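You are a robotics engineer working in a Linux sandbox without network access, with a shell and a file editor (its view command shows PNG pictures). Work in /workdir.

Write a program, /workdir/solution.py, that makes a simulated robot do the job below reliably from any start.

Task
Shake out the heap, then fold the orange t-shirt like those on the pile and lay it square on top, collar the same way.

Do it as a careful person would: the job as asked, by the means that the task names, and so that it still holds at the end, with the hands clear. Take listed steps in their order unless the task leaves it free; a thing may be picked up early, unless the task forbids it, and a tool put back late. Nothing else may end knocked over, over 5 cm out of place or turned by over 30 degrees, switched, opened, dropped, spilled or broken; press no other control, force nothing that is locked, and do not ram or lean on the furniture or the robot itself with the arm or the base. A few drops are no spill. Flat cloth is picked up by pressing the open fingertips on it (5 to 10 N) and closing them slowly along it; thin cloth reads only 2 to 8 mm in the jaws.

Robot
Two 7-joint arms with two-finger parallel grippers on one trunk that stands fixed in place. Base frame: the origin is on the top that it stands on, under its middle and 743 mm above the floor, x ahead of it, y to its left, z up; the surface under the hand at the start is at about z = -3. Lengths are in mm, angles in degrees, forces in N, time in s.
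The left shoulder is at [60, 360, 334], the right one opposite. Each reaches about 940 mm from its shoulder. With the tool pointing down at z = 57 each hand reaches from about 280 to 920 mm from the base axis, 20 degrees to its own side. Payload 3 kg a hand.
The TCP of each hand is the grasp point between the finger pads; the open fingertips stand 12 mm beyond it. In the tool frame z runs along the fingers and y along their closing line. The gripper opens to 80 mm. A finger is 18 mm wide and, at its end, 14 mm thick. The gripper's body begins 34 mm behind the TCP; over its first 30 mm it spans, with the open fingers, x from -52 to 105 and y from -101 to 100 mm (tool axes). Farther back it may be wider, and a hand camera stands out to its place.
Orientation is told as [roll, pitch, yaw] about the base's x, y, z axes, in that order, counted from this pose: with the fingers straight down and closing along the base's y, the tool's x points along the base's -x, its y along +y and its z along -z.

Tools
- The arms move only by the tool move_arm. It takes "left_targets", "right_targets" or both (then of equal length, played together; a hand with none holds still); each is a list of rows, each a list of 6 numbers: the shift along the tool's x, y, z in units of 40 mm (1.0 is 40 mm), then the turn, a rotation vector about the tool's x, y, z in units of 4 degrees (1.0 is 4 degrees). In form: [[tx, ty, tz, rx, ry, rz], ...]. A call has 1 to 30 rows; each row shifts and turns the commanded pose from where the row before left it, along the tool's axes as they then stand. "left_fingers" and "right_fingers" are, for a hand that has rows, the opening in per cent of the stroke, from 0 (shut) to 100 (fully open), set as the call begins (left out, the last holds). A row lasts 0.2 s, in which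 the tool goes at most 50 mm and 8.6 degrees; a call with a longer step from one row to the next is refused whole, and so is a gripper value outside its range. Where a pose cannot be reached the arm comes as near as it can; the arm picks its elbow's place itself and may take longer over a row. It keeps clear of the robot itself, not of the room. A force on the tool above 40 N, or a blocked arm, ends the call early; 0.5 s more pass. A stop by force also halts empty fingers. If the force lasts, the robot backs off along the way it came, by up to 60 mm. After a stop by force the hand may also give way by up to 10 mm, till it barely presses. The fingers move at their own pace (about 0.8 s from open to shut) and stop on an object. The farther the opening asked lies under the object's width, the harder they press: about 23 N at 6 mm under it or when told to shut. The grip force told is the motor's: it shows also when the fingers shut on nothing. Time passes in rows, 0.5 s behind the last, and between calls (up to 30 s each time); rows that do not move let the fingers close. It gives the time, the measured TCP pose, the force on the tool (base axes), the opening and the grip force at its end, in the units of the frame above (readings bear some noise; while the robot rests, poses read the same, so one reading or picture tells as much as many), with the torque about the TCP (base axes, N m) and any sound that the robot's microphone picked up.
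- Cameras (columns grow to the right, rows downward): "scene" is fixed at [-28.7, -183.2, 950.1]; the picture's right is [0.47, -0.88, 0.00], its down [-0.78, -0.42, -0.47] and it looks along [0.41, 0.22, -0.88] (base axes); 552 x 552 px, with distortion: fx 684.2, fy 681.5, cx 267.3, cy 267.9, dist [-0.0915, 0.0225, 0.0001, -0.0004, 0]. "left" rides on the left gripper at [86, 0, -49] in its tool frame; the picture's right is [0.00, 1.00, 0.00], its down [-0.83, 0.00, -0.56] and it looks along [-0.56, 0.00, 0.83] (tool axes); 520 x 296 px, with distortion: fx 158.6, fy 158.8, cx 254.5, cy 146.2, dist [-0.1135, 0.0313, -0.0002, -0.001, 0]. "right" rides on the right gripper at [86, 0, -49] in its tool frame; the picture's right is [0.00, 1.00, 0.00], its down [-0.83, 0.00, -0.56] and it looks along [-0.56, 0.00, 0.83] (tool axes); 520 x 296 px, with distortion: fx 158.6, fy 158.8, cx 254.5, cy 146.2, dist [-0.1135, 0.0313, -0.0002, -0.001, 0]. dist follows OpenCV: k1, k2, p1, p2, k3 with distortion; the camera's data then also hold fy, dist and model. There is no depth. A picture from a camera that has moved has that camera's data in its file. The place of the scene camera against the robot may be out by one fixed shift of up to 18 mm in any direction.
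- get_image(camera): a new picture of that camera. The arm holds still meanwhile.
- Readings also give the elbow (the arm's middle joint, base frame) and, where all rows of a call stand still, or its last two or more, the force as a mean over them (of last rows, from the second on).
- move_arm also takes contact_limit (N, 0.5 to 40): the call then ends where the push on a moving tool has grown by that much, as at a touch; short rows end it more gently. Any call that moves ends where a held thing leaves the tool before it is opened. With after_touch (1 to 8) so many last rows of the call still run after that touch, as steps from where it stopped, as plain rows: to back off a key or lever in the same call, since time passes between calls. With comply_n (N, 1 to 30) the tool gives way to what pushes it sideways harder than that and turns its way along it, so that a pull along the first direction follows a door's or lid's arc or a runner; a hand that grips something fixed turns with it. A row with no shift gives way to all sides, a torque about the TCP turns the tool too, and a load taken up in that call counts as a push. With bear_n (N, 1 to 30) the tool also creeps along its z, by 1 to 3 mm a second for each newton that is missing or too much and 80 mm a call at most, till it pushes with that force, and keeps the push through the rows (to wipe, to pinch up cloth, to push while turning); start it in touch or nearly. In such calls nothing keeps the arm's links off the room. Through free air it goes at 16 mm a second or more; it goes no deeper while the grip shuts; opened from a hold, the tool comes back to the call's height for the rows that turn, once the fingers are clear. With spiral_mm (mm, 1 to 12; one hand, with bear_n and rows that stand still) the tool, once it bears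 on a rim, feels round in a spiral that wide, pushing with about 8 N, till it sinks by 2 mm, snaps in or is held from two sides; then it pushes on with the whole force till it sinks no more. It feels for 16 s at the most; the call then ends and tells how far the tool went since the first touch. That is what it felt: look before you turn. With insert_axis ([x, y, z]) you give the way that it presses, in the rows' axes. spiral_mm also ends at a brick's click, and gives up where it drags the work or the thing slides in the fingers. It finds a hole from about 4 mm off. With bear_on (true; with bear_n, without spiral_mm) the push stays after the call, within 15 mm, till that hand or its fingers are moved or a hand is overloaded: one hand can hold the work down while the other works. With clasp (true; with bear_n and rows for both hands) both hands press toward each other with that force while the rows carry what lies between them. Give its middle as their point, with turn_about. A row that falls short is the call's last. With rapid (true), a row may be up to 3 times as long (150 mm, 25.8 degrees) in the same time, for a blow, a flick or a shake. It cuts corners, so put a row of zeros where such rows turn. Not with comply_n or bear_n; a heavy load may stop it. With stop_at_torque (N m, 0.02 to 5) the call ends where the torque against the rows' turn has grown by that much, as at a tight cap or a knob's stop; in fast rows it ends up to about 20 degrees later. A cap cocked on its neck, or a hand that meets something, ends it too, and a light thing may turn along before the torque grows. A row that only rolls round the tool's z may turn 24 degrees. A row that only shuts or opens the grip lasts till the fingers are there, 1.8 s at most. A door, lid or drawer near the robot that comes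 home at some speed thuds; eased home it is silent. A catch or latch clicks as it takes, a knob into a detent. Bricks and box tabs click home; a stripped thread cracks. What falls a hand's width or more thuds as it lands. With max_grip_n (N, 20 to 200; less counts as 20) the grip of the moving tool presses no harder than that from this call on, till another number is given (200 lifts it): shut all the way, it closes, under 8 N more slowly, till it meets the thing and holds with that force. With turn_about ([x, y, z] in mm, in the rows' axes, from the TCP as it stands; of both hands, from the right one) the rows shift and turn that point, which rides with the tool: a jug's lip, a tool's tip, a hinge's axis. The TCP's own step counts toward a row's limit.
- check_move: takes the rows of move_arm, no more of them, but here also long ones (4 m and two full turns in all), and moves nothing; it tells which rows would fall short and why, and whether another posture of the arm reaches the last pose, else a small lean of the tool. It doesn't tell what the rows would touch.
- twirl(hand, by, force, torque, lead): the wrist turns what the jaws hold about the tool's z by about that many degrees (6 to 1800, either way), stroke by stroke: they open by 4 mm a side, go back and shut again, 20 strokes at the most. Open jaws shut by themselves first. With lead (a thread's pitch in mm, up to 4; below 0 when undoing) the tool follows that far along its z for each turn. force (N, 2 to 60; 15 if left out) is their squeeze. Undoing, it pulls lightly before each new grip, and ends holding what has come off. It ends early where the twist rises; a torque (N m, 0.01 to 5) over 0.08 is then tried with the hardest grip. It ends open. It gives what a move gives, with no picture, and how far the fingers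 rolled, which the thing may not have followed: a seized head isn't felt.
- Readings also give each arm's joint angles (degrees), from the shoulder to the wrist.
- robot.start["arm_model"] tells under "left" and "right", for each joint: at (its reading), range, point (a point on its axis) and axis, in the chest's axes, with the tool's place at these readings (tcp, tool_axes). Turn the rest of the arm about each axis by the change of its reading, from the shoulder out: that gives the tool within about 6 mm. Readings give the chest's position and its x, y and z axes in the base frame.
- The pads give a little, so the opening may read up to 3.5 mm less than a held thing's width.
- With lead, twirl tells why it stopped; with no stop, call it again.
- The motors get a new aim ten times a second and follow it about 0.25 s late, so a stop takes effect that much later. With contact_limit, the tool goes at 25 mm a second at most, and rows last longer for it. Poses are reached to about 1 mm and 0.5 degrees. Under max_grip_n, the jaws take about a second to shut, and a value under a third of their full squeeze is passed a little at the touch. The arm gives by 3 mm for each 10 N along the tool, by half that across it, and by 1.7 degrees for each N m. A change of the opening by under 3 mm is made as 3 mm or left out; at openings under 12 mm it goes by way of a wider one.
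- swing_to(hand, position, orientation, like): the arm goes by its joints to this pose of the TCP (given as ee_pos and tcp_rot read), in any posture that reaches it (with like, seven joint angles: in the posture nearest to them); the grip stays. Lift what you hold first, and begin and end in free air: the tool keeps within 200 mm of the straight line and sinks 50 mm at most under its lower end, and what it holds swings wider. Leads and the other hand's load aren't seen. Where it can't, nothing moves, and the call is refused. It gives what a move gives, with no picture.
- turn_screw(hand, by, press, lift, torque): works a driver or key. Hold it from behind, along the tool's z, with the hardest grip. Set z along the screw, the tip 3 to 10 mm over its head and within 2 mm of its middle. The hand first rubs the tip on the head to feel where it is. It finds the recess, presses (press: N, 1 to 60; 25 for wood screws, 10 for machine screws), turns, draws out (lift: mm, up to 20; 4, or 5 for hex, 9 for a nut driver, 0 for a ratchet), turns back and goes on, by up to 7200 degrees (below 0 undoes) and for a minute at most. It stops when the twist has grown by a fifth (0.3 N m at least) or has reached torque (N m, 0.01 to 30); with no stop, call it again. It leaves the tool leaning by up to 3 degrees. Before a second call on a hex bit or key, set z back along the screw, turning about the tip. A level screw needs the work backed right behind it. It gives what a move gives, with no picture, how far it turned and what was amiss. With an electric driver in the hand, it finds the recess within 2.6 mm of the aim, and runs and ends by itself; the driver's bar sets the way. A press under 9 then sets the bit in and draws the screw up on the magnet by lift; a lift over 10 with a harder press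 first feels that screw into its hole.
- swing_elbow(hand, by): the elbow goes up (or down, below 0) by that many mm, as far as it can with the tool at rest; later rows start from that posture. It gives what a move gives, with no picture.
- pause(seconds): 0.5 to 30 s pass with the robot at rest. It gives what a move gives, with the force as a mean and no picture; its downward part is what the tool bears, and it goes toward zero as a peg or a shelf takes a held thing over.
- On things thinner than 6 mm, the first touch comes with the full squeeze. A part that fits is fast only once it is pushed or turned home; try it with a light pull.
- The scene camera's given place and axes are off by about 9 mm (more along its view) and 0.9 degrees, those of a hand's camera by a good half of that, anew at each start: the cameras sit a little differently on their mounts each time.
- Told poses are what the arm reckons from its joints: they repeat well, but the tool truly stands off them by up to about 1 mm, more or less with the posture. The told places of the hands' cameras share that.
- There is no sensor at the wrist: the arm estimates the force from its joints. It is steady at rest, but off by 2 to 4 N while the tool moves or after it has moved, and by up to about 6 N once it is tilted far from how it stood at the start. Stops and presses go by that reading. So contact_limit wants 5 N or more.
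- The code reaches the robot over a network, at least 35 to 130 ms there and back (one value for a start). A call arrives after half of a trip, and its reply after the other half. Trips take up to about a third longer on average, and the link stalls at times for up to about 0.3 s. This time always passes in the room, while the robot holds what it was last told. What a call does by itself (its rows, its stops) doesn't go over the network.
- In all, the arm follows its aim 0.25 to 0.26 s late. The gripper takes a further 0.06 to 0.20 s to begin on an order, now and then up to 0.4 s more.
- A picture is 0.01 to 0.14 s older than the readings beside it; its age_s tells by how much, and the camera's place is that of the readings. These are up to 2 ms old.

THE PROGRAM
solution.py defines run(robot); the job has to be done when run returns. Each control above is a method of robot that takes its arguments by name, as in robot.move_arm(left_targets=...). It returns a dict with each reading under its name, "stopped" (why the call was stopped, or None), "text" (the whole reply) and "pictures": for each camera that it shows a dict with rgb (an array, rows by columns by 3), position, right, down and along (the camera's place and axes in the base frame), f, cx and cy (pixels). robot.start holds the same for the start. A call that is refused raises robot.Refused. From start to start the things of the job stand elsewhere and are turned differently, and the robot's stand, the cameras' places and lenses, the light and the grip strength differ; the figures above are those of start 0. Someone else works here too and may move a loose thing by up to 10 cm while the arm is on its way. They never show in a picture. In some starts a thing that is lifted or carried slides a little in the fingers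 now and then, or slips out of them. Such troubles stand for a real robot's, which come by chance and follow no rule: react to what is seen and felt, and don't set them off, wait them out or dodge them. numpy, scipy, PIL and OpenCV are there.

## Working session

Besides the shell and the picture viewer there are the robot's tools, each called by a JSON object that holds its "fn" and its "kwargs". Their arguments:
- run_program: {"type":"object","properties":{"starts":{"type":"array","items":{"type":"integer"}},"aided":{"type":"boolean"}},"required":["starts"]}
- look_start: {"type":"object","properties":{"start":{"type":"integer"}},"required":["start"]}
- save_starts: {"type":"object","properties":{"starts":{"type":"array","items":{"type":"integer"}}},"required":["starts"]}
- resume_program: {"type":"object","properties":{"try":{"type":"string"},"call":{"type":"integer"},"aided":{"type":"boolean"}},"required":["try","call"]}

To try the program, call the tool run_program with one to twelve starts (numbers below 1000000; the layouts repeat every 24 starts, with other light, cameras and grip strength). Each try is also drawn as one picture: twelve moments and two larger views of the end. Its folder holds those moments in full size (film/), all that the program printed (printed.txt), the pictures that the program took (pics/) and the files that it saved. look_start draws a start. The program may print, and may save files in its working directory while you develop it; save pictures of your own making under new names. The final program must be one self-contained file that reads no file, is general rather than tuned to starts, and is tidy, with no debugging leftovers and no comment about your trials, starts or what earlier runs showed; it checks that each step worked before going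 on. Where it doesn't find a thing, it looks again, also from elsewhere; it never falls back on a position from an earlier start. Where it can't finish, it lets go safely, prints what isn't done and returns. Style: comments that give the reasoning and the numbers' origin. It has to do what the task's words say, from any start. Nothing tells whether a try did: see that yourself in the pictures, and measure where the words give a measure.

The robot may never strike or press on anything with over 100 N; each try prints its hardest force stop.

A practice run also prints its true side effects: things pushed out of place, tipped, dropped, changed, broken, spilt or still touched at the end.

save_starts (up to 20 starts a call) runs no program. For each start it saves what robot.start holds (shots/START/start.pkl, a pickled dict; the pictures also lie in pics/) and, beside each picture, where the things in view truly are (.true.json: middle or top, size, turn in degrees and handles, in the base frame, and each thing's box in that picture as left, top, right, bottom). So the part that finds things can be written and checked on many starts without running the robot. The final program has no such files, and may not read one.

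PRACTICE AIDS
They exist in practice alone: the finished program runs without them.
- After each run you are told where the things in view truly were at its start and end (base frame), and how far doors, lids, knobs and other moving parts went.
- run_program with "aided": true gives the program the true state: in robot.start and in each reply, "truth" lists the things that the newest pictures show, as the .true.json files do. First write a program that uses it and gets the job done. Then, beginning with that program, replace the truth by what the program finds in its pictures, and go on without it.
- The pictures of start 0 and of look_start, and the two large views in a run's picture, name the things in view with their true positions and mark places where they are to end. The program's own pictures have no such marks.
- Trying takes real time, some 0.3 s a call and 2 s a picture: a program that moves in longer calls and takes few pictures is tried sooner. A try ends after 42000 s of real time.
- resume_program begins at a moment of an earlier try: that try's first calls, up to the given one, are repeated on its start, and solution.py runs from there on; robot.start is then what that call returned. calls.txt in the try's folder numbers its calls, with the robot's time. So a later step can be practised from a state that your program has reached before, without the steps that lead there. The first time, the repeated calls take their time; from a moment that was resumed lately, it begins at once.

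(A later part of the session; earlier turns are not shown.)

```bash
cd /workdir && sed -i 's/04\[2356\]/04[23567]/' dev/t54.py && sed -i "s/off=misplacement(f,P))/off=misplacement(f,P),whole=W.mask,tq=(lambda p:Frame(p['centre'][:2],p['yaw']+90) if p else P)(d['truth'].get('pile')).to_local(q))/; s/c=find_packet(V,d\['table'\],d\['z'\],P,q.mean(0))\[0\]/c,W=find_packet(V,d['table'],d['z'],P,q.mean(0))/" dev/t54.py && OMP_NUM_THREADS=1 OPENBLAS_NUM_THREADS=1 python3 dev/t54.py 2>/dev/null; cat > /tmp/b.py <<'E'
import pickle,numpy as np,cv2,sys
sys.path.insert(0,'/workdir/dev')
from sol import *
R=[x for x in pickle.load(open('/tmp/tops.pkl','rb')) if x['off']<30]
out=[]
for x in R:
    top=largest_part(opened(x['whole']&(x['h']>PILE_HEIGHT-10),7)|(x['depth']>0)); L=x['local']; m=x['depth']>0
    e=np.concatenate([L[top].max(0)-L[m].max(0),L[m].min(0)-L[top].min(0)])
    bare=top&(x['depth']<-25)
    q=x['tq']; 
    out.append((int(e.max()),x['name'],np.int32(e).tolist(),int(bare.sum()*6.25),np.int32([122-q[:,0].max(),107-q[:,1].max(),122+q[:,0].min(),107+q[:,1].min()]).tolist()))
for o in sorted(out)[::-1][:14]: print(*o)
print(sorted([(o[3],o[1]) for o in out])[::-1][:12])
E
python3 /tmp/b.py; for d in runs/04[2-7]_start*; do awk -v d=$d '/ EXT /{e=$0} / READY /{if(e!="" && $0!~/,/){split(e,a,"frame"); split(a[2],b,"]"); split(b[1],c,"["); n=split(c[2],v," "); if(v[1]>200){r=$3; f=b[1]}}} /pull>release/{if(r!="")p=1} /slide>stroke|stroke>rise/{r=""} / QUAD /{if(p){split($0,z,"pile"); print d,f,"score",r,"pile",z[2]; p=0} r=""}' $d/log.txt; done
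```

```text
('runs/042_start231', 27) TypeError('cannot unpack non-iterable NoneType object')
196 115
17 47:1011:17 [8, 17, 0, 0] 0 [1, 37, -19, -22]
17 47:1011:16 [0, 17, 0, 0] 0 [0, 42, -13, -25]
16 45:431:16 [0, 0, 16, 0] 0 [-18, 23, 46, -4]
14 45:431:15 [0, 0, 14, 0] 6 [-17, 24, 42, -12]
13 42:269:18 [13, 0, 0, 0] 0 [-15, -14, 19, 2]
12 47:1011:15 [0, 12, 0, 0] 0 [9, 33, -7, -19]
9 46:328:14 [0, 9, 0, 2] 0 [1, 17, 5, -6]
9 42:269:17 [9, 0, 0, 0] 0 [-14, -15, 19, 1]
8 42:231:30 [8, 0, 0, 0] 12 [2, -13, -2, -30]
6 42:237:17 [6, 0, 0, 0] 0 [22, 2, 10, -33]
5 42:274:15 [5, 0, 0, 0] 0 [35, 5, -21, 0]
3 45:422:17 [0, 0, 3, 0] 6 [-15, 1, 18, 31]
3 43:360:15 [0, 0, 1, 3] 0 [18, 0, 5, 10]
3 43:343:15 [3, 0, 0, 0] 0 [5, -10, 8, 4]
[(12, '45:416:14'), (12, '42:231:30'), (6, '45:431:15'), (6, '45:422:17'), (6, '42:170:20'), (0, '47:388:38'), (0, '47:328:29'), (0, '47:328:28'), (0, '47:328:27'), (0, '47:318:58'), (0, '47:318:57'), (0, '47:318:29')]
runs/043_start360  [374.1 450.  -17.4 score 104 pile  [-0.3 -0.9 -0.8]
runs/047_start1011  [263.3 136.6 -22.5 score -39 pile  [  5.8   6.3 -11.4]
```

```bash
cd /workdir && cat > dev/t58.py <<'E'
import glob,re,sys
num=lambda s:[round(float(x)) for x in re.findall(r'-?\d+\.?\d*',s)]
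for d in sorted(glob.glob('runs/04[2356789]_start*')+glob.glob('runs/05*_start*')):
    fr=None; pull=False; before=None
    for l in open(d+'/log.txt'):
        if ' READY ' in l: sc=l.split()[2]
        if 'pull>release' in l or 'drag>release' in l: pull=True
        if ' QUAD ' in l: pile=num(l.split('pile')[1])
        if ' EXT ' in l and 'frame' in l:
            new=num(l.split('frame')[1])
            if pull and fr and fr[0]>45: print(d[6:8]+':'+d.split('start')[1],fr[:3],'score',sc,'->',new,'pile',pile)
            fr=new; pull=False
E
python3 dev/t58.py; python3 dev/lg.py 047:1008 0 99 'LOOK|FLAT|LIE|PLANS|READY|FAIL' 100 | sed 's/^\(LOOK [0-9]*\).*/\1/; s/^LIE.*\] /LIE /; s/^\(PLANS [0-9]*\).*/\1/; s/^\(READY [-0-9]*\).*/\1/' | tr '\n' ' ' | cut -c1-1500
```

```text
43:341 [58, 4, -5] score 13 -> [9, 1, 1] pile [-1, -1, 0]
43:351 [73, 0, -14] score 20 -> [4, 8, 1] pile [-2, 0, 0]
43:352 [73, 5, 24] score -8 -> [14, -26, -21] pile [-2, 3, 1]
43:360 [374, 450, -17] score 104 -> [5, 2, -3] pile [0, -1, -1]
45:422 [124, -14, -25] score 31 -> [6, 13, 4, -16, -1, -10, -20] pile [-9, 3, 4]
46:303 [114, 8, -12] score 6 -> [7, 3, -4, -21, -6, -14, -15] pile [-4, 2, 0]
46:318 [138, 7, -17] score 7 -> [8, 14, -1, 18, -4, -14, -26] pile [0, 1, 1]
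47:1011 [263, 137, -22] score -39 -> [19, -22, -16, -14, -9, -12, -8, -3] pile [6, 6, -11]
47:1022 [114, -16, -26] score 5 -> [3, 14, 3, -5, 2, -6, -8, -18] pile [-3, 1, 2]
47:318 [120, 7, -12] score 28 -> [15, 11, -2, 1, 4, -4, -6, -4] pile [-2, 1, 0]
47:318 [145, 5, -8] score 16 -> [16, 4, -3, -19, -6, -4, -4, -3] pile [0, 2, 0]
LOOK 1 PLANS 60 READY 38 LOOK 2 PLANS 50 READY 30 LOOK 3 FLAT False flaw 107 [ 29 -63] LIE 4 142470 False PLANS 40 READY 25 LOOK 4 READY 33 LOOK 5 FLAT True flaw 14 [-0 23] LIE 6 182457 True PLANS 40 READY 12 FAIL a hand fell short of its aim {'left': ([ 72,-180,54,-78,5,-3]),'right': ([ 202,-532,54,-78,29,- LOOK 6 READY 33 LOOK 7 READY 33 LOOK 8 FLAT False flaw 16 [-32 27] LOOK 9 READY 24 LOOK 10 READY 23 LOOK 11 READY 28 LOOK 12 LOOK 13 READY -11 LOOK 14 READY -6 LOOK 15 READY -4 LOOK 16 READY -41 LOOK 17 READY -1 LOOK 18 READY 24 LOOK 19 READY 30 LOOK 20 READY 28 LOOK 21 READY 30 LOOK 22 PLANS 60 READY 37 LOOK 23 PLANS 60 READY 38 LOOK 24 PLANS 50 READY 29 LOOK 25 LIE 9 126954 False PLANS 40 READY 20 LOOK 26 READY 33 LOOK 27 FLAT False flaw 60 [-97 -3] LIE 6 177714 False PLANS 40 READY -15 LOOK 28 FLAT False flaw 14 [-7 -1] LOOK 29 READY -2 LOOK 30 READY -8 LOOK 31 LOOK 32 READY 8 LOOK 33 READY 5 LOOK 34 READY 2 LOOK 35 READY -7 LOOK 36 
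```

```bash
cd /workdir && cat > /tmp/e.py <<'E'
import sys; sys.path.insert(0,'/workdir/dev')
from ed import *
sub(B,"import itertools\n","import itertools\nimport re\n")
sub(A,"    def can_follow(self, ways):\n",'''    def can_follow(self, ways, slack=0):
        """Whether the arms get through the ways; a row or two may fall short by the slack."""
''')
sub(A,'''        return reply["text"].startswith("every row is in reach")
''','''        short = re.findall(r"fall short: row ([\\d, ]+).*?short by ([\\d.]+) mm", reply["text"])
        if not short:
            return reply["text"].startswith("every row is in reach")
        return all(rows.count(",") < 2 and float(by) < slack for rows, by in short)
''')
sub(J,"""        for (score, plan), wanted in itertools.product(ranked(plans, least_score)[:10], (AMPLE / 2, 1.5 * AMPLE)):
            with contextlib.suppress(Trouble):
                if self.arms.can_follow(ways := self.approach(eased(self.room, lambda _: (plan, []), wanted=wanted)[1])):
""","""        for (score, plan), (wanted, slack) in itertools.product(ranked(plans, least_score)[:10], ((AMPLE / 2, 0), (1.5 * AMPLE, 11))):
            with contextlib.suppress(Trouble):
                ways = self.approach(eased(self.room, lambda _: (plan, []), wanted=wanted)[1])
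                if self.arms.can_follow(ways, slack):
""")
sub(J,"def pinch(self, ways, opening, thickness):","def pinch(self, ways, opening, thickness, at_least=EMPTY_JAWS):")
sub(J,"min(map(arms.opening, ways)) > EMPTY_JAWS else","min(map(arms.opening, ways)) > at_least else")
sub(J,"self.pinch(ways, bite + 6 * misses + BESIDE, 8)","self.pinch(ways, bite + 6 * misses + BESIDE, 8, TWO_PLIES)")
sub(A,"EMPTY_JAWS = 0.35                 # a single ply of the cloth reads twice this","EMPTY_JAWS, TWO_PLIES = 0.35, 1.2     # a single ply of the cloth reads about 0.8")
sub(J,"while slides + misses < 5:","while slides + misses < 6:")
sub(J,"""> wanted - 10 * slides and misses < 2 + slides
            if not (ways := roomy and self.get_ready(plans, -AMPLE - 10 * slides)):
                frame = self.slide(frame, shape, self.presses(cloth, frame, presses),
                                   functools.partial(self.room.holding, holds[::2]), lead)
""","""> wanted - 10 * slides
            if not (ways := roomy and misses < 2 + slides and self.get_ready(plans, -AMPLE - 10 * slides)):
                frame = self.slide(frame, shape, self.presses(cloth, frame, presses), later, lead)
""")
sub(J,"""        slides = misses = 0
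""","""        def later(places):
            \"\"\"A place that seemed roomy and failed all the same is shunned.\"\"\"
            nearness = np.maximum(40 - norm((places - frame.place) * (0.5, 0.5, 2)), 0)
            return self.room.holding(holds[::2], places) - roomy * nearness

        slides = misses = 0
""")
sub(J,"""        return (self.carry(packet, -22 if to_drag else -40 - 10 * tries) or self.drag(packet)
""","""        in_line = misplacement(packet, room.before_pile) < 30 * tries       # dragged up at a slant, it turns the pile
        return (self.carry(packet, -22 if to_drag and not in_line else -40 - 10 * tries) or (in_line and self.drag(packet))
""")
sub(P,"""        self.for_packet = np.minimum(""","""        self.for_release = 2 * np.minimum(on_table + AMPLE, from_things - 5)
        self.for_packet = np.minimum(""")
sub(P,"2 * (self.grid.sample(self.on_table, last[..., :2]) + AMPLE))","self.grid.sample(self.for_release, last[..., :2]))")
sub(P,"""        merits = [later(places), room.lying(outline, paths(places)[:, 2:]).min(-1) + 15,
""","""        lying = room.lying(outline, paths(places)[:, 2:]).min(-1)
        # A sleeve that is pulled may brush past things; an end that is pushed would be crushed.
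        merits = [later(places), 4 * lying if lead is None else lying + 15,
""")
sub('/workdir/dev/hook.py',"""def _can(self,ways):
""","""_can0=Arms.can_follow
def _can(self,ways,slack=0):
    if _can0(self,ways,slack): return True
""")
E
python3 /tmp/e.py && bash dev/build.sh; python3 dev/lg.py 047:396 0 199 'FOLD|SLID|FLAT' 110 | tail -32; python3 dev/lg.py 047:396 0 199 'LOOK|READY|FAIL' 100 | sed 's/^\(LOOK [0-9]*\).*/\1/;  s/^\(READY [-0-9]*\).*/\1/; s/^FAIL.*/FAIL/; s/LOOK /L/; s/READY /R/' | tr '\n' ' '
```

```text
FLAT True flaw 65 [-162 -27]
FLAT False flaw 33 [-144 -154]
FLAT False flaw 24 [-162 -7]
FOLD [ 437 -283 146] -7 piler@0=-8 pilel@0=6 mastL@5=8
FOLD [ 445 -285 149] -70 arms@1=-81 fingl@0=-70 fingr@0=-45
SLID (([ 5,-245]),13)
FOLD [ 484 -188 -217] -10 mastL@1=-11 piler@4=23 fingr@0=23
SLID (([39,16]),-26)
SLID (([3,1]),-1)
FOLD [ 443 -176 116] -5 arms@0=-12 pilel@0=-2 jointL@0=9
SLID (([ -5,162]),-7)
FOLD [ 304 -251 108] -52 arms@5=-58 mastR@1=-53 jointR@5=-34
SLID (([ -0. ,-17]),-2)
FOLD [ 314 -247 -253] -27 arms@5=-54 mastR@1=-26 jointR@6=-24
FOLD [ 314 -247 -253] -27 arms@5=-55 mastR@1=-25 jointR@6=-24
FOLD [ 314 -247 -253] -26 arms@5=-54 mastR@1=-26 jointR@6=-25
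FLAT False flaw 31 [-15 -55. ]
FLAT False flaw 39 [ -7 -64]
FLAT False flaw 23 [-206. -31]
FOLD [ 89 66. 321. ] -45 mastR@1=-45 arms@6=-41 fingr@0=-23
SLID (([ 17,-67]),-2)
FOLD [ 51 3 -36] -41 mastR@1=-41 arms@1=-15 fingr@0=1
SLID (([ 8,-21]),-3)
FOLD [ 48 -10 319] -34 mastR@5=-35 arms@0=-28 fingl@0=12
SLID (([ 9,10]),1)
FOLD [ 62 -3 318] -28 mastR@2=-29 arms@6=-24 fingl@0=18
SLID (([ 7,34]),-4)
FOLD [ 90 19 313] -27 arms@3=-43 mastR@1=-28 fingl@0=-11
SLID (([0,3]),0)
L1 R-32 L2 R-97 FAIL L3 R11 L4 R16 L5 R-97 L6 R-36 L7 R33 L8 R33 L9 R-122 FAIL L10 R33 L11 R33 L12 R15 L13 R33 L14 R-99 FAIL L15 R16 L16 R18 FAIL L17 R27 L18 L19 R-8 L20 R-43 L21 R-11 L22 R-105 L23 R-99 L24 R-46 L25 R-24 L26 L27 L28 L29 R15 L30 R-91 L31 R-44 L32 R15 L33 R15 L34 R-75 L35 R31 L36 R15 L37 R26 FAIL L38 R-86 L39 R-62 FAIL L40 R21 L41 R-84 L42 R-61 L43 R33 L44 R33 L45 R33 L46 L47 R-89 L48 R-37 L49 FAIL R-28 L50 FAIL R-25 L51 FAIL FAIL R-23 
```

```bash
cd /workdir && cat > /tmp/e.py <<'E'
import sys; sys.path.insert(0,'/workdir/dev')
from ed import *
between(J,"    def survey(self):","    def view_widely",'''    def look_round(self, ahead, up):
        """Views of the whole table, which also calibrate the hand cameras."""
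        pictures = {hand: [] for hand in HANDS}
        for x, y, z, pitch in SURVEY:
            self.arms.travel({hand: pose((x + ahead, y * SIDE[hand]), z + up, 0, pitch) for hand in HANDS})
            self.arms.stay(HANDS, STROKE)
            for hand in HANDS:
                pictures[hand].append(self.picture(hand))
        self.cameras = {hand: HandCamera(pictures[hand]) for hand in HANDS}
        return [View(picture, self.cameras[hand]) for hand in HANDS for picture in pictures[hand]]

    def survey(self):
        """Look all round for the table, the pile and the shirt; from elsewhere if one is missed."""
        for shift in ((0, 0), (60, 90), (-50, -50)):
            with contextlib.suppress(Trouble):
                views = self.look_round(*shift)
                self.table = find_table(views)
                pile = find_pile(views, self.table, self.table_z)
                if pile := find_print(self.view_closely(pile.origin), self.table_z + PILE_HEIGHT, pile):
                    self.room = Room(self.table, pile)
                    if cloth := find_cloth(views[::len(SURVEY)], self.table, self.table_z, pile):
                        self.last_seen = cloth.middle
                        return
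        raise Trouble("the shirt or the pile can't be found")

''')
sub(J,"""            return np.minimum(self.room.holding(end_fold(cloth, frame, END_BITE)[::2], places) - 20, 0) - askew / 2
""","""            room = self.room.holding(end_fold(cloth, frame, END_BITE)[::2], places)
            return np.minimum(room - 20, 0) + np.minimum(room, 0) - askew / 2
""")
sub(J,"""            except Trouble as trouble:
                if attempts ==""","""            except (Trouble, ValueError) as trouble:      # the latter from an outline that nothing fits
                if attempts ==""")
between(J,"def run(robot):",None,'''def run(robot):
    job = Job(robot)
    try:
        fault = job.work()
        print(f"Not quite done: the folded shirt {fault}" if fault else "The shirt is folded and lies on the pile.")
    except (Trouble, ValueError) as trouble:
        job.let_go()
        print(f"Not done: the shirt does not lie neatly folded on the pile, as {trouble}")
    job.arms.rise(HANDS, 300)
''')
sub(J,"        self.result = cloth, packet\n","")
sub(P,"CREASE + TOP","CREASE")
sub(P,"TOP, SLANT = 0, 0.12\n","")
sub(P,"* SLANT","* (CREASE - HEM_CREASE) / TAPER")
sub(S,"HALF_STRIP = np.array([[0, HEM_CREASE], [210, CREASE]","HALF_STRIP = np.array([[0, HEM_CREASE], [TAPER, CREASE]")
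sub(S,"FLAT = Shape(","TAPER = 210                       # so the creases slant inward over this length, which ends up underneath\nFLAT = Shape(")
E
python3 /tmp/e.py; cat > dev/final.py <<'E'
# final.py [out]: the parts without the logging lines
import re,glob,sys
s=''.join(open(f).read() for f in sorted(glob.glob('/workdir/src/[0-9]*.py')))
s=''.join(l for l in s.splitlines(True) if not re.match(r'\s*(if lie: )?(log\(|dump\(|DBG)',l))
s=s.replace('''        except self.robot.Refused as refusal:
            return False''','''        except self.robot.Refused:
            return False''').replace('for (score, plan), (','for (_, plan), (').replace('for score, plan in plans:','for _, plan in plans:')
open(sys.argv[1] if sys.argv[1:] else '/workdir/solution.py','w').write(s)
E
python3 dev/final.py /tmp/final.py; python3 -m pyflakes /tmp/final.py 2>&1 | head; awk 'length>120{n++} END{print n}' /tmp/final.py; python3 - <<'E'
import ast,re,collections
s=open('/tmp/final.py').read(); t=ast.parse(s); c=collections.Counter(re.findall(r'\w+',re.sub(r'#.*|"""[\s\S]*?"""','',s)))
names=set()
for n in ast.walk(t):
    if isinstance(n,(ast.FunctionDef,ast.ClassDef)): names.add(n.name)
    if isinstance(n,ast.Name) and isinstance(n.ctx,ast.Store): names.add(n.id)
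    if isinstance(n,ast.Attribute) and isinstance(n.ctx,ast.Store): names.add(n.attr)
print([n for n in names if c[n]<2])
E
grep -n '.\{121,\}' src/*.py | grep -v 'log(' | cut -d/ -f2- | cut -c1-3,8-190
```

```text
python3.13: No module named pyflakes
32
['ARMPIT']
20_.py:270:        return part(divided(ways, times / ROW_TIME if speeds else times / times.sum() * (30 - len(times))), slice(1, None))
20_.py:275:        while not (stop := self.play({hand: self.rows(hand, way[:30]) for hand, way in ways.items()}, opening, **options)):
20_.py:337:            stops[hand] = np.array([*ends, *(swung_aside(hand, end) for end in ends), PARKED[hand], IN_GAP[hand], BEHIND[hand]])
30_on.py:201:        maps = (ndimage.gaussian_filter(np.float32(m), blur).ravel() for m in (ink(local), orange(Frame.at(place).to_base(local))))
35_t.py:180:        inked = ndimage.binary_dilation((orange < -0.5) & (on_table > 20), iterations=2) & ~opened(~(orange > level), 25)
35_t.py:185:    rough, _ = patch(np.interp(mean_seen([view.on_plane("green", grid.xy, table_z) for view in views]), (130, 165), (0.45, 0.25)))
37_ef.py:45:    creased = (ndimage.black_tophat(ndimage.gaussian_filter(light, 1), 5) > 0.13) & ndimage.binary_erosion(orange > 0.45, iterations=3)
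37_ef.py:76:            "doesn't show its collar in the middle": abs(packet.to_local(front.to_base(collar))[1]) - 28 if front else 14}
40_.py:182:        slopes = (misses(best + probe * units) - (misses(best - probe * units) if stalls else here)) / (probe * (1 + bool(stalls)))
40_.py:184:        steps = [np.linalg.solve(slopes @ slopes.T + damping * units, slopes @ here) for damping in np.logspace(-4, 1, 11)]
40_.py:206:    leans = np.array([(through_gap if hand in passing else leaned)(hand, way) - way for hand, way in first.items()])[..., 3:]
40_.py:270:                reach = room.margin({hand: along_way(way, [*range(2, 13), 8.3, 8.7, 9.5]) for hand, way in ways.items()})
40_.py:271:                scores = np.minimum(merits, reach + 5) + np.minimum(np.maximum(merits, reach), 0) + min(at_pinch, 10) - abs(turn) / 20
40_.py:294:        [room.holding(pinch_at(*pair), places) for pair in next_grips] + [3 * room.laying(320, DIAGONAL, places)], axis=0))
40_.py:324:        tips, aims = (np.where(doubled[:, None], lie.frame.to_base(local), lie.place(local)) for local in (corners, grips))
40_.py:325:        points = np.array([room.grip(cloth, cloth.corner(tip, unit(tip - aim)) + aim - tip, 14) for tip, aim in zip(tips, aims)])
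40_.py:411:    return fold_holds(edges, (frame.to_local(cloth.edge)[:, 0].max() - PILE_SIZE[0] - 15, 0), 180, bite, (DROP + 8,) * 2)
40_.py:415:    return np.array([room.holding(side_holds(side, SIDE_GRIPS * (1, side), SIDE_BITE)[::2], places) for side in (1, -1)])
40_.py:490:    lifting = np.array([((END_BITE - BESIDE) / 2, floor + ON_TABLE + 6), (END_BITE, floor + 42), (140, floor + 184), (160, top)])
40_.py:492:    middles = np.vstack([frame.to_base(folded_edge([0], x)) for frame, steps in ((packet, lifting), (goal, laying)) for x, _ in steps])
40_.py:506:    holds[OVER_PILE:, far, :3] += np.column_stack([np.outer(behind, goal.x) + np.outer(inward, MIRROR[far] * goal.y), above])
40_.py:507:    ways = {hand: unwound(hand, turned_round(way) if about else way) for hand, way, about in zip(hands, np.swapaxes(holds, 0, 1), turned)}
40_.py:511:    rooms = room.grid.sample(room.from_robot, swept) - 20, room.grid.sample(room.for_packet, goal.to_base(PACKET.edge[::3]))
40_.py:558:    for cost, path in (min(own, key=lambda drag: drag[0]) for _, own in itertools.groupby(drags, lambda drag: drag[1][0, 0])):
40_.py:568:    xy = np.vstack([path[0] + np.outer((-BESIDE / 2, END_BITE / 2), heading(first)), path, path[-1] - STEP_OFF * heading(last)])
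50_py:164:            whole, own = (np.mean([each.edge_from(pile, (0, y), (-1, 0))[0] for y in (-50, 0, 50)]) for each in (with_pile, cloth))
50_py:192:        for (score, plan), (wanted, slack) in itertools.product(ranked(plans, least_score)[:10], ((AMPLE / 2, 0), (1.5 * AMPLE, 11))):
50_py:237:            goals[hand] = raised(arms.pose(hand), -np.clip(spare, 0, min(2 * self.misses, 3))) + (way[1] - way[0]) * LEVEL / 2
50_py:284:        self.arms.follow({hand: raised(way, self.arms.pose(hand)[2] - way[0, 2] - 0.7) for hand, way in ways.items()}, GENTLE)
50_py:290:        worthwhile = max(norm(way[-1, :2] - way[0, :2]) + abs(way[-1, 3] - way[0, 3]) for way in plans[0][1].values()) > 8
50_py:500:        return (self.carry(packet, -22 if to_drag and not in_line else -40 - 10 * tries) or (in_line and self.drag(packet))
50_py:546:                abreast(np.array([found[0].middle] * 2), 0, 0), (PILE_HEIGHT + ON_TABLE + 6, IN_GAP["left"][2]), [angle] * 2))]
```

```bash
cd /workdir && cat > /tmp/e.py <<'E'
import sys; sys.path.insert(0,'/workdir/dev')
from ed import *
between(B,'"""Shake out a crumpled','import contextlib','''"""Shake out a crumpled t-shirt, fold it like those on the pile and lay it on top.

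1. The hand cameras find the table, the pile (by its print) and the heap (by its colour).
2. The shirt is hung up, shaken and laid down: by one tip, then by its two ends, then by the ends
   of an edge, till it lies flat on its front. Pleats are stroked out.
3. Two hands fold in each side, then the collar's half over the rest, which brings the front up.
4. Two hands carry it by its folded edge onto the pile, and one draws it square.

The shirt is looked at after every step; if it has come out untidy, the job begins anew. The arms
have little room between the mast, the pile and each other, so each move is first worked out on a
model of the arms and then put to check_move.

Lengths are in mm, angles in degrees, forces in N; places are in the base frame.
"""
''')
# ---- arms
sub(A,"""        return part(divided(ways, times / ROW_TIME if speeds else times / times.sum() * (30 - len(times))), slice(1, None))
""","""        counts = times / ROW_TIME if speeds else times / times.sum() * (ROWS - len(times))
        return part(divided(ways, counts), slice(1, None))
""")
sub(A,"without speeds, 30 at most.","without speeds, for one call.")
between(A,"        while not (stop := self.play({hand: self.rows(hand, way[:30])","    def thread",'''        while True:
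            stop = self.play({hand: self.rows(hand, way[:ROWS]) for hand, way in ways.items()}, opening, **options)
            if stop:
                return stop
            off = np.max([norm(way[:, :3] - self.pose(hand)[:3]) for hand, way in ways.items()], axis=0)
            if off[:ROWS][-1] > 20:       # more than the arm gives under any push that it allows
                if (setbacks := setbacks + 1) > 2:
                    raise Trouble("a hand fell short of its aim")
                log('SETBACK', self.reading.get('text', '').split('reach')[-1][:200])
                self.raise_elbows(ways)
                ahead = min(off[:ROWS].argmin() + 2, len(off) - 1)
                ways = self.in_steps(part(ways, slice(ahead, None)), np.min(speeds))
            elif len(off) > ROWS:
                ways = part(ways, slice(ROWS - 1 if off[ROWS - 1] > 2 else ROWS, None))
            else:
                return None

''')
sub(A,"ROW_TIME = 0.2\n","ROWS, ROW_TIME = 30, 0.2          # of move_arm, which goes 250 mm/s and 43 degrees a second at most\n")
sub(A,"# speeds in mm/s","# in mm/s; creeping, the 0.25 s that a stop takes add 7 N")
sub(A,"PARKED = {hand","# Stops on the empty hands' way: clear of the other arm, between shoulder and mast, and past the mast.\nPARKED = {hand")
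sub(A,"""            stops[hand] = np.array([*ends, *(swung_aside(hand, end) for end in ends), PARKED[hand], IN_GAP[hand], BEHIND[hand]])
""","""            asides = [swung_aside(hand, end) for end in ends]
            stops[hand] = np.array([*ends, *asides, PARKED[hand], IN_GAP[hand], BEHIND[hand]])
""")
sub(A,"STROKE = 80\n","STROKE = 80                       # of the gripper\n")
sub(A,"HAND_CORNERS = np.array","# The corners of the gripper's body and camera, which begin 34 mm behind the TCP.\nHAND_CORNERS = np.array")
sub(A,'''till it barely presses on something."""''','''till it barely presses; the force reads up to 4 N off."""''')
sub(A,'''        """Go through the first poses of tight ways, raising the elbows whenever the rest is out of reach."""''',
'''        """Go through the first poses of tight ways, raising the elbows whenever the rest is out of reach.

        Where turning back would do more harm than falling a little short, the hands go on regardless.
        """''')
# ---- vision
sub(V,"""        maps = (ndimage.gaussian_filter(np.float32(m), blur).ravel() for m in (ink(local), orange(Frame.at(place).to_base(local))))
""","""        \"\"\"The correlation of the ink with the cloth's colour: -1 for a perfect match.\"\"\"
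        maps = ink(local), orange(Frame.at(place).to_base(local))
        maps = (ndimage.gaussian_filter(np.float32(m), blur).ravel() for m in maps)
""")
sub(V,"""        if np.abs(tips - FINGERTIP_PIXELS).max() > 24 or abs(tips[0, 1] - tips[1, 1]) > 6:
            tips = FINGERTIP_PIXELS
""","""        if np.abs(tips - FINGERTIP_PIXELS).max() > 24 or abs(tips[0, 1] - tips[1, 1]) > 6:
            tips = FINGERTIP_PIXELS       # three times the mounting error: the tips were misread
""")
sub(V,"[-25, 95], [7, 40]])\n","[-25, 95], [7, 40]])       # its outline in pixels from its tip\n")
sub(V,"""    def _fingertip(colour, column, row, zoom=4):
""","""    def _fingertip(colour, column, row, zoom=4):
        \"\"\"The inner top corner of the grey patch about a pixel.\"\"\"
""")
sub(V,"in the frame of the top one (x toward the collar).","measured in top-down maps, in the top one's frame (x toward the collar).")
sub(S,"""        inked = ndimage.binary_dilation((orange < -0.5) & (on_table > 20), iterations=2) & ~opened(~(orange > level), 25)
""","""        # The print is shirt too: white or blue, and in a gap of the cloth under 75 mm wide.
        inked = ndimage.binary_dilation((orange < -0.5) & (on_table > 20), iterations=2)
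        inked &= ~opened(~(orange > level), 25)
""")
sub(S,"""    rough, _ = patch(np.interp(mean_seen([view.on_plane("green", grid.xy, table_z) for view in views]), (130, 165), (0.45, 0.25)))
""","""    light = mean_seen([view.on_plane("green", grid.xy, table_z) for view in views])
    rough, _ = patch(np.interp(light, (130, 165), (0.45, 0.25)))
""")
sub(S,"    if mask.sum() * grid.cell ** 2 > 100 * 100:","    if mask.sum() * grid.cell ** 2 > LEAST_AREA:")
sub(R,"    if packet.sum() * grid.cell ** 2 > 100 * 100:","    if packet.sum() * grid.cell ** 2 > LEAST_AREA:")
sub(S,"PACKET_THICKNESS = 16\n","PACKET_THICKNESS = 16             # of the folded shirt at its edges\nLEAST_AREA = 100 * 100            # even the heap covers over twice this\n")
sub(S,"""    def shows_print(self):
""","""    def shows_print(self):
        \"\"\"Whether ink is seen on it, a quarter of the disc's area or more.\"\"\"
""")
sub(S,"""    def fit(self, cloth, guess):
""","""    def fit(self, cloth, guess):
        \"\"\"The frame in which this outline best follows the cloth's.\"\"\"
""")
sub(R,"""    creased = (ndimage.black_tophat(ndimage.gaussian_filter(light, 1), 5) > 0.13) & ndimage.binary_erosion(orange > 0.45, iterations=3)
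""","""    shadow = ndimage.black_tophat(ndimage.gaussian_filter(light, 1), 5)
    creased = (shadow > 0.13) & ndimage.binary_erosion(orange > 0.45, iterations=3)
""")
between(R,"    return {\"is not of the pile's size\"",None,'''    thickness = np.percentile(cloth.height[cloth.depth > 8], 99.5) - floor
    shadows = (cloth.creased & plain).sum() * cloth.grid.cell ** 2
    # A print that can't be made out is rumpled; that counts as a fault that a tug may still mend.
    collar_aside = abs(packet.to_local(front.to_base(collar))[1]) if front else 42
    return {"is not of the pile's size": abs(size - PILE_SIZE).max() - LEEWAY,
            "has cloth sticking out": max(np.subtract(juts, (22, 15, 15, 15))),       # the neck juts out by its cut
            "has a lump": thickness - 48,                                  # freshly folded, it puffs up to 45
            "is not smooth": (shadows - 600) / (80 if floor else 200),     # a pleat 80 mm long; hanging smooths it
            "doesn't show its collar in the middle": collar_aside - 28}    # an eighth of its width


''')
# ---- plans
sub(P,"""        slopes = (misses(best + probe * units) - (misses(best - probe * units) if stalls else here)) / (probe * (1 + bool(stalls)))
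""","""        behind = misses(best - probe * units) if stalls else here
        slopes = (misses(best + probe * units) - behind) / (2 * probe if stalls else probe)
""")
sub(P,"""slopes @ here) for damping in""","""slopes @ here)
                 for damping in""")
sub(P,"""    leans = np.array([(through_gap if hand in passing else leaned)(hand, way) - way for hand, way in first.items()])[..., 3:]
""","""    leant = [through_gap(hand, way) if hand in passing else leaned(hand, way) for hand, way in first.items()]
    leans = (leant - plain)[..., 3:]
""")
between(P,"                reach = room.margin({hand: along_way(way, [*range(2, 13)","                plans += [(scores[k]",'''                reach = room.margin({hand: along_way(way, checked) for hand, way in ways.items()})
                # The tighter of the place and the way counts; the other only if it lacks room too.
                scores = np.minimum(merits, reach + 5) + np.minimum(np.maximum(merits, reach), 0)
                scores += min(at_pinch, 10) - abs(turn) / 20
''')
sub(P,"""    plans = []
    for turn in ((places""","""    plans, checked = [], [*range(2, len(z)), 8.3, 8.7, 9.5]       # also within the long legs of laying
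    for turn in ((places""")
between(P,"    places = room.places(np.vstack([half, half[::-1] * MIRROR])","    return [plan for pair in (points",'''
    def later(places):
        grips = [room.holding(pinch_at(*pair), places) for pair in next_grips]
        return np.min([*grips, 3 * room.laying(320, DIAGONAL, places)], axis=0)

    places = room.places(np.vstack([half, half[::-1] * MIRROR]), later)
''')
between(P,"        tips, aims = (np.where(doubled","        cost += np.maximum(norm(points",'''        tips, aims = (np.where(doubled[:, None], lie.frame.to_base(at), lie.place(at)) for at in (corners, grips))
        points = np.array([room.grip(cloth, cloth.corner(tip, unit(tip - aim)) + aim - tip, 14)
                           for tip, aim in zip(tips, aims)])
''')
sub(P,"""    return fold_holds(edges, (frame.to_local(cloth.edge)[:, 0].max() - PILE_SIZE[0] - 15, 0), 180, bite, (DROP + 8,) * 2)
""","""    crease = frame.to_local(cloth.edge)[:, 0].max() - PILE_SIZE[0] - 15
    return fold_holds(edges, (crease, 0), 180, bite, (DROP + 8,) * 2)
""")
sub(P,"""    return np.array([room.holding(side_holds(side, SIDE_GRIPS * (1, side), SIDE_BITE)[::2], places) for side in (1, -1)])
""","""    \"\"\"The merits of the flat shirt's places for folding in its left and its right side.\"\"\"
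    folds = [side_holds(side, SIDE_GRIPS * (1, side), SIDE_BITE) for side in (1, -1)]
    return np.array([room.holding(holds[::2], places) for holds in folds])
""")
between(P,"    lifting = np.array([((END_BITE","    detours, turn = np.reshape",'''    # It is peeled up toward its open end, as it will be laid, so that the layers don't slide on each other.
    lifting = np.array([((END_BITE - BESIDE) / 2, floor + ON_TABLE + 6), (END_BITE, floor + 42),
                        (140, floor + 184), (160, top)])
    laying = np.vstack([(LAYING[0, 0], top + lift / 2), LAYING, LAYING[-1] + (-STEP_OFF, 6)])
    middles = np.vstack([frame.to_base(folded_edge([0], x))
                         for frame, steps in ((packet, lifting), (goal, laying)) for x, _ in steps])
''')
between(P,"    holds[OVER_PILE:, far, :3] +=","    # The hanging packet has to pass",'''    holds[OVER_PILE:, far, :2] += np.outer(behind, goal.x) + np.outer(inward, MIRROR[far] * goal.y)
    holds[OVER_PILE:, far, 2] += above
    ways = {hand: unwound(hand, turned_round(way) if about else way)
            for hand, way, about in zip(hands, np.swapaxes(holds, 0, 1), turned)}
''')
sub(P,"""    rooms = room.grid.sample(room.from_robot, swept) - 20, room.grid.sample(room.for_packet, goal.to_base(PACKET.edge[::3]))
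""","""    rooms = (room.grid.sample(room.from_robot, swept) - 20,
             room.grid.sample(room.for_packet, goal.to_base(PACKET.edge[::3])))
""")
sub(P,"""    for cost, path in (min(own, key=lambda drag: drag[0]) for _, own in itertools.groupby(drags, lambda drag: drag[1][0, 0])):
""","""    for _, same_grip in itertools.groupby(drags, lambda drag: drag[1][0, 0]):
        cost, path = min(same_grip, key=lambda drag: drag[0])
""")
sub(P,"""    xy = np.vstack([path[0] + np.outer((-BESIDE / 2, END_BITE / 2), heading(first)), path, path[-1] - STEP_OFF * heading(last)])
""","""    pinching = path[0] + np.outer((-BESIDE / 2, END_BITE / 2), heading(first))
    xy = np.vstack([pinching, path, path[-1] - STEP_OFF * heading(last)])
""")
sub(P,"ROBOT_FEET = (box","# The arms' feet and the mast's, measured in top-down maps.\nROBOT_FEET = (box")
sub(P,"""def abreast(middle, angle, span):
""","""def abreast(middle, angle, span):
    \"\"\"Two points a span apart, left and right of a heading.\"\"\"
""")
sub(P,"""def probes_of(outline):
""","""def probes_of(outline):
    \"\"\"Points on and within an outline, too close together for the mast to stand between.\"\"\"
""")
sub(P,"""    def margin(self, ways):
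""","""    def margin(self, ways):
        \"\"\"The least room that the arms have along their ways.\"\"\"
""")
sub(P,"NEARLY_FLAT = 0.8 * FLAT.area\n","NEARLY_FLAT = 0.8 * FLAT.area     # no more than a sleeve or a corner is then folded over\n")
sub(P,"""        # The open shirt stays before the mast: it doesn't fit between that and an arm's foot.
        # Much more than the overhang allowed would pull it off the table.
        self.for_cloth = np.float32(np.min([grid.xy[..., 0] + 20, 1.5 * from_things, AMPLE * (1 + on_table / OVERHANG),
                                            3 * (on_table + OVERHANG + AMPLE)], 0))
""","""        # Much more than the overhang allowed would pull the shirt off the table.
        from_brink = np.minimum(AMPLE * (1 + on_table / OVERHANG), 3 * (on_table + OVERHANG + AMPLE))
        # The open shirt stays before the mast: it doesn't fit between that and an arm's foot.
        self.for_cloth = np.float32(np.min([from_brink, 1.5 * from_things, grid.xy[..., 0] + 20], 0))
""")
# ---- job
sub(J,"""            whole, own = (np.mean([each.edge_from(pile, (0, y), (-1, 0))[0] for y in (-50, 0, 50)]) for each in (with_pile, cloth))
""","""            whole, own = (np.mean([each.edge_from(pile, (0, y), (-1, 0))[0] for y in (-50, 0, 50)])
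                          for each in (with_pile, cloth))
""")
sub(J,"""        for (score, plan), (wanted, slack) in itertools.product(ranked(plans, least_score)[:10], ((AMPLE / 2, 0), (1.5 * AMPLE, 11))):
""","""        # The arms' model errs by 20 mm, so a plan that fails is tried again with that much more room.
        demands = (AMPLE / 2, 0), (1.5 * AMPLE, 11)
        for (score, plan), (wanted, slack) in itertools.product(ranked(plans, least_score)[:10], demands):
""")
sub(J,"""            goals[hand] = raised(arms.pose(hand), -np.clip(spare, 0, min(2 * self.misses, 3))) + (way[1] - way[0]) * LEVEL / 2
""","""            deeper = np.clip(spare, 0, min(2 * self.misses, 3))
            goals[hand] = raised(arms.pose(hand), -deeper) + (way[1] - way[0]) * LEVEL / 2
""")
sub(J,"""        self.arms.follow({hand: raised(way, self.arms.pose(hand)[2] - way[0, 2] - 0.7) for hand, way in ways.items()}, GENTLE)
""","""        # The arm is springy: 0.7 mm below the touch, it presses with 2 N more.
        pressing = {hand: raised(way, self.arms.pose(hand)[2] - way[0, 2] - 0.7) for hand, way in ways.items()}
        self.arms.follow(pressing, GENTLE)
""")
sub(J,"""        worthwhile = max(norm(way[-1, :2] - way[0, :2]) + abs(way[-1, 3] - way[0, 3]) for way in plans[0][1].values()) > 8
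""","""        worthwhile = any(norm(way[-1, :4] - way[0, :4]) > 7 for way in plans[0][1].values())
""")
sub(J,"""        return (self.carry(packet, -22 if to_drag and not in_line else -40 - 10 * tries) or (in_line and self.drag(packet))
                or self.line_up""","""        least_score = -22 if to_drag and not in_line else -40 - 10 * tries
        return (self.carry(packet, least_score) or (in_line and self.drag(packet))
                or self.line_up""")
between(J,"            plans = [(self.room.margin(ways), ways) for angle in range(0, 180, 30)","            with self.attempt(\"Taking",'''            grip = abreast(np.array([found[0].middle] * 2), 0, 0)
            heights = PILE_HEIGHT + ON_TABLE + 6, IN_GAP["left"][2]
            plans = [(self.room.margin(ways), ways) for angle in range(0, 180, 30)
                     for ways in self.room.manned(hold(grip, heights, [angle] * 2))]
''')
sub(J,"STRIP_PRESSES = ((390, 0), (70, 0))\n","STRIP_PRESSES = ((390, 0), (70, 0))           # near its ends, so that little of it is pushed ahead\n")
sub(J,"# x, |y|, z, pitch","# x, |y|, z and pitch of the hands")
sub(J,"""class Job:
""","""class Job:
    \"\"\"The steps of the job, and what is known of the table, the pile and the shirt.\"\"\"

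""")
sub(J,"        self.carries = 0\n","        self.carries = 0          # begun so far\n")
sub(J,'''        """The view from one hand's camera straight over a spot, clear of the fingers."""
        options = [{hand: unwound(hand, pose(spot + 68 * heading(yaw), z, yaw, 17))}''','''        """The view from one hand's camera straight over a spot."""
        options = [{hand: unwound(hand, pose(spot + EYE_BEHIND * heading(yaw), z, yaw, EYE_PITCH))}''')
sub(J,"ring + (68, 0)), z, yaw, 17))","ring + (EYE_BEHIND, 0)), z, yaw, EYE_PITCH))")
sub(J,"LEVEL = np.array","EYE_PITCH, EYE_BEHIND = 17, 68    # so pitched, a camera is so far behind the TCP and sees down past the fingers\nLEVEL = np.array")
sub(J,"self.room.pile.origin) > 22:\n","self.room.pile.origin) > 22:      # a far view's error\n")
sub(J,"for hand in HANDS]) > 2.8:\n","for hand in HANDS]) > 2.8:       # N: taut\n")
sub(J,"""    def shake_and_lay(self, ways, opening):
""","""    def shake_and_lay(self, ways, opening):
        \"\"\"Take the shirt up, flick it three times so that it falls open, and lay it down.\"\"\"
""")
sub(J,"""    def presses(self, cloth, frame, spots):
""","""    def presses(self, cloth, frame, spots):
        \"\"\"A hold near two spots at which both wide open fingers stand on the cloth.\"\"\"
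""")
sub(J,"""    def work(self):
""","""    def work(self):
        \"\"\"Do the job; gives any slight fault that is left.\"\"\"
""")
sub(J,"""        if lie and lie.misfit(cloth) < 22:
""","""        if lie and lie.misfit(cloth) < 22:        # its corners are then known to within the fingers' reach
""")
sub(J,"""> 480:
""","""> 480:       # only opposite corners are so far apart
""")
sub(J,"""                if (FLAT.flaw(cloth, frame) < NEAT + 4""","""                # Each time that it is nearly right, a little less is asked of the next.
                if (FLAT.flaw(cloth, frame) < NEAT + 4""")
sub(J,"""                if misplacement(packet, self.room.pile) > 45:
""","""                if misplacement(packet, self.room.pile) > 45:         # more than tugs at its corners put right
""")
sub(J,"""                    guess, tugs = self.pull(tug_plans(self.room, cloth, packet)) or self.drag(packet), tugs + 1
""","""                    tugs += 1         # each loosens the folds
                    guess = self.pull(tug_plans(self.room, cloth, packet)) or self.drag(packet)
""")
sub(J,"""        self.table_z = min(min(self.touches) - FINGERTIP - 1, 0)
""","""        self.table_z = min(min(self.touches) - FINGERTIP - 1, 0)      # the lowest touch was on 1 mm of cloth
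""")
E
python3 /tmp/e.py && bash dev/build.sh && grep -n '.\{121,\}' src/*.py | grep -v 'log(' | cut -c1-200; (OMP_NUM_THREADS=1 OPENBLAS_NUM_THREADS=1 python3 -u dev/sim.py 3 4 12 1 0 7 23 13 10 16 22 6 9 21 396 25 > /tmp/sim.out 2>&1 &) ; sleep 400; cut -c1-200 /tmp/sim.out; tail -1 runs/047_start396/log.txt | cut -c1-40
```

```text
src/30_vision.py:39:        finger = np.array([[7, -7], [-32, -7], [-130, 95], [-25, 95], [7, 40]])       # its outline in pixels from its tip
3 98s T36 E4 G17d fo4 sl11 fo20 sl-91 sl-72 fo14 _c-8
4 67s T20 E-46 G-10d fo1 fo-7 sl-24 fo-17 _c-8
12 34s T14 E-33 G-63s fo-8 sl2 fo14 sl-31 sl-31 sl-31 sl-32 sl-42 sl-46 < a fold could not be made> <CRASH AttributeError("'NoneTyp>
1 15s T35 E3 G-2d fo-4 fo-8 sl-25 sl-16 sl-8 fo-9 _c-1
0 43s T9 E35 G35d fo24 fo12 sl-17 fo16 sl-6 pu3
7 45s T-3 E22 G7d fo4 fo-14 sl2 fo19 _c-6 pu30
23 26s T12 E25 G13d fo-1 sl17 fo23 sl-63 sl-43 fo22 sl-40 _c-6 pu-18
13 14s T24 E0 G-8d fo11 sl-3 fo5 sl-56 sl-8 sl-9 fo-7 _c-4
10 74s T36 E6 G-4d fo21 fo-2 sl-52 sl8 fo-19 sl-59 _c-6
16 57s T38 E33 G36d fo33 fo41 sl7 fo19 _c-14
22 36s T37 E29 G34d fo24 fo-5 sl-41 fo19 _c-25 pu124
6 13s T20 E-3 G-5d sm33 fo3 sl-24 fo-17 sl-23 sl-8 fo-7 _c-4
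9 25s T9 E-3 G1d fo-2 sl14 fo14 sl-10 fo2 _c-5
21 13s T32 E27 G29d fo26 fo5 sl-57 fo21 _c-5
396 38s T9 E-57 G-36d sm15 sm24 G-10d fo-8 sl-22 fo-20 sl-27 sl-26 fo-23 sl-64 _c-6
25 25s T19 E-19 G-15d fo-8 sl14 sl14 fo17 sl-100 sl-20 sl-21 sl-20 sl-25 fo-28 _c-1
[11594s] t=2286.3 let_go>rise 2 None   l
```

```bash
cd /workdir && grep -hE 'FOLD|SLID|READY' /tmp/f_start12/log.txt | cut -d' ' -f2- | sed 's/\.[0-9]*//g; s/array//' | tail -n +4 | head -22; cat > dev/t59.py <<'E'
import sys,pickle,re; sys.path.insert(0,'/workdir/dev')
import sol; from sol import *
sol.log=lambda *a:None; sol.why=lambda *a:''
L=pickle.load(open('dev/lay2.pkl','rb')); ims=[]
for n in map(int,sys.argv[1:]):
    to,ta,po,pa,c=L[n]; T,P=Frame(to,ta),Frame(po,pa); room=Room(T,P)
    holds=fold_holds(np.array([[458,83],[458,-83.]]),(209,0),180,END_BITE,(22,22))[::2]
    pl,me=room.places(STRIP.outline,lambda p:np.minimum(room.holding(holds,p),AMPLE+2*room.grid.sample(room.on_table,in_places(STRIP.outline,p)).min(-1)))
    g=Grid((330,0),560,2.9); im=np.full(g.shape+(3,),255,np.uint8); px=lambda p:[np.int32(g.index(p)[:,::-1])]
    for p in (T.to_base(box(-600,600,-400,400)),P.to_base(PILE_OUTLINE),*ROBOT_FEET,*FOOT_PLATES,P.to_base(box(100,122,-30,30))): cv2.polylines(im,px(p),True,(0,0,0))
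    k=best_by_heading(pl,me,30,1); k=k[np.argsort(-me[k])][:4]; print(n,[(np.int32(pl[i]).tolist(),int(me[i])) for i in k])
    for i,col in zip(k,((0,160,0),(200,0,0),(200,200,0),(180,180,180))): cv2.polylines(im,px(Frame.at(pl[i]).to_base(STRIP.outline)),True,col)
    F=[[float(x) for x in re.findall(r'-?\d+\.?\d*',l.split('FOLD')[1].split(']')[0])] for l in open(f'/tmp/f_start{n}/log.txt') if 'FOLD' in l]
    for f,col in ((F[2],(255,0,255)),(F[-1],(0,0,255))): cv2.polylines(im,px(Frame.at(np.array(f)).to_base(STRIP.outline)),True,col,2)
    ims.append(im[::-1,::-1])
cv2.imwrite('view/a.png',np.hstack(ims))
E
python3 dev/t59.py 12 25 4 396
```

```text
FOLD [176 214 300 ] -8 fingr@0=-8 piler@0=-8 pilel@0=4
READY -8 ['right', 'left'] fingr@0=-8 piler@0=-8 pilel@0=4
FOLD [176 214 300 ] -41 arms@6=-69 mastR@1=-41 fingr@0=42
READY 2 ['right', 'left'] piler@5=8 jointL@6=25 pilel@6=32
SLID (([ 6, 57]), 16)
FOLD [229 237 316] 14 mastL@0=14 jointR@0=19 arms@5=23
READY 14 ['left', 'right'] mastL@0=16 jointR@0=20 arms@5=23
FOLD [229 237 316] -48 jointL@6=-49 arms@6=-37 fingr@0=-34
READY -31 ['right', 'left'] piler@0=10 pilel@6=11 jointL@0=25
SLID (([ 2, 15]), -3)
FOLD [242 247 -47] -31 arms@6=-59 fingr@0=-31 jointL@6=-28
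READY -31 ['right', 'left'] pilel@6=10 piler@0=20 jointL@0=25
SLID (([ 0, -6 ]), -1)
FOLD [239 242  -49 ] -32 arms@6=-60 fingl@0=-32 jointL@6=-30
READY -31 ['right', 'left'] pilel@0=7 piler@6=25 jointL@0=25
SLID (([-1,  4]), 1)
FOLD [242 245 312] -33 arms@6=-60 fingr@0=-33 jointL@6=-27
READY -32 ['right', 'left'] pilel@6=8 jointL@0=25 piler@0=26
SLID (([ 0, -4 ]), -1)
FOLD [240 241 -49 ] -31 arms@6=-58 fingl@0=-32 jointL@6=-27
READY -42 ['right', 'left'] pilel@0=7 mastL@6=15 jointL@1=19
SLID (([  58, -295]), 40)
12 [([317, -194, 97], -10), ([262, -69, 84], -11), ([454, -121, 120], -11), ([305, 247, 268], -12)]
25 [([420, -175, 116], -1), ([524, 56, 237], -7), ([482, -109, 122], -8), ([410, 114, 252], -10)]
4 [([449, -140, 106], 8), ([491, -143, 124], 5), ([341, 251, 281], 0), ([542, -101, 153], -2)]
396 [([718, 208, 140], 7), ([685, 268, 153], -6), ([154, -30, 65], -10), ([455, 354, 220], -10)]
```

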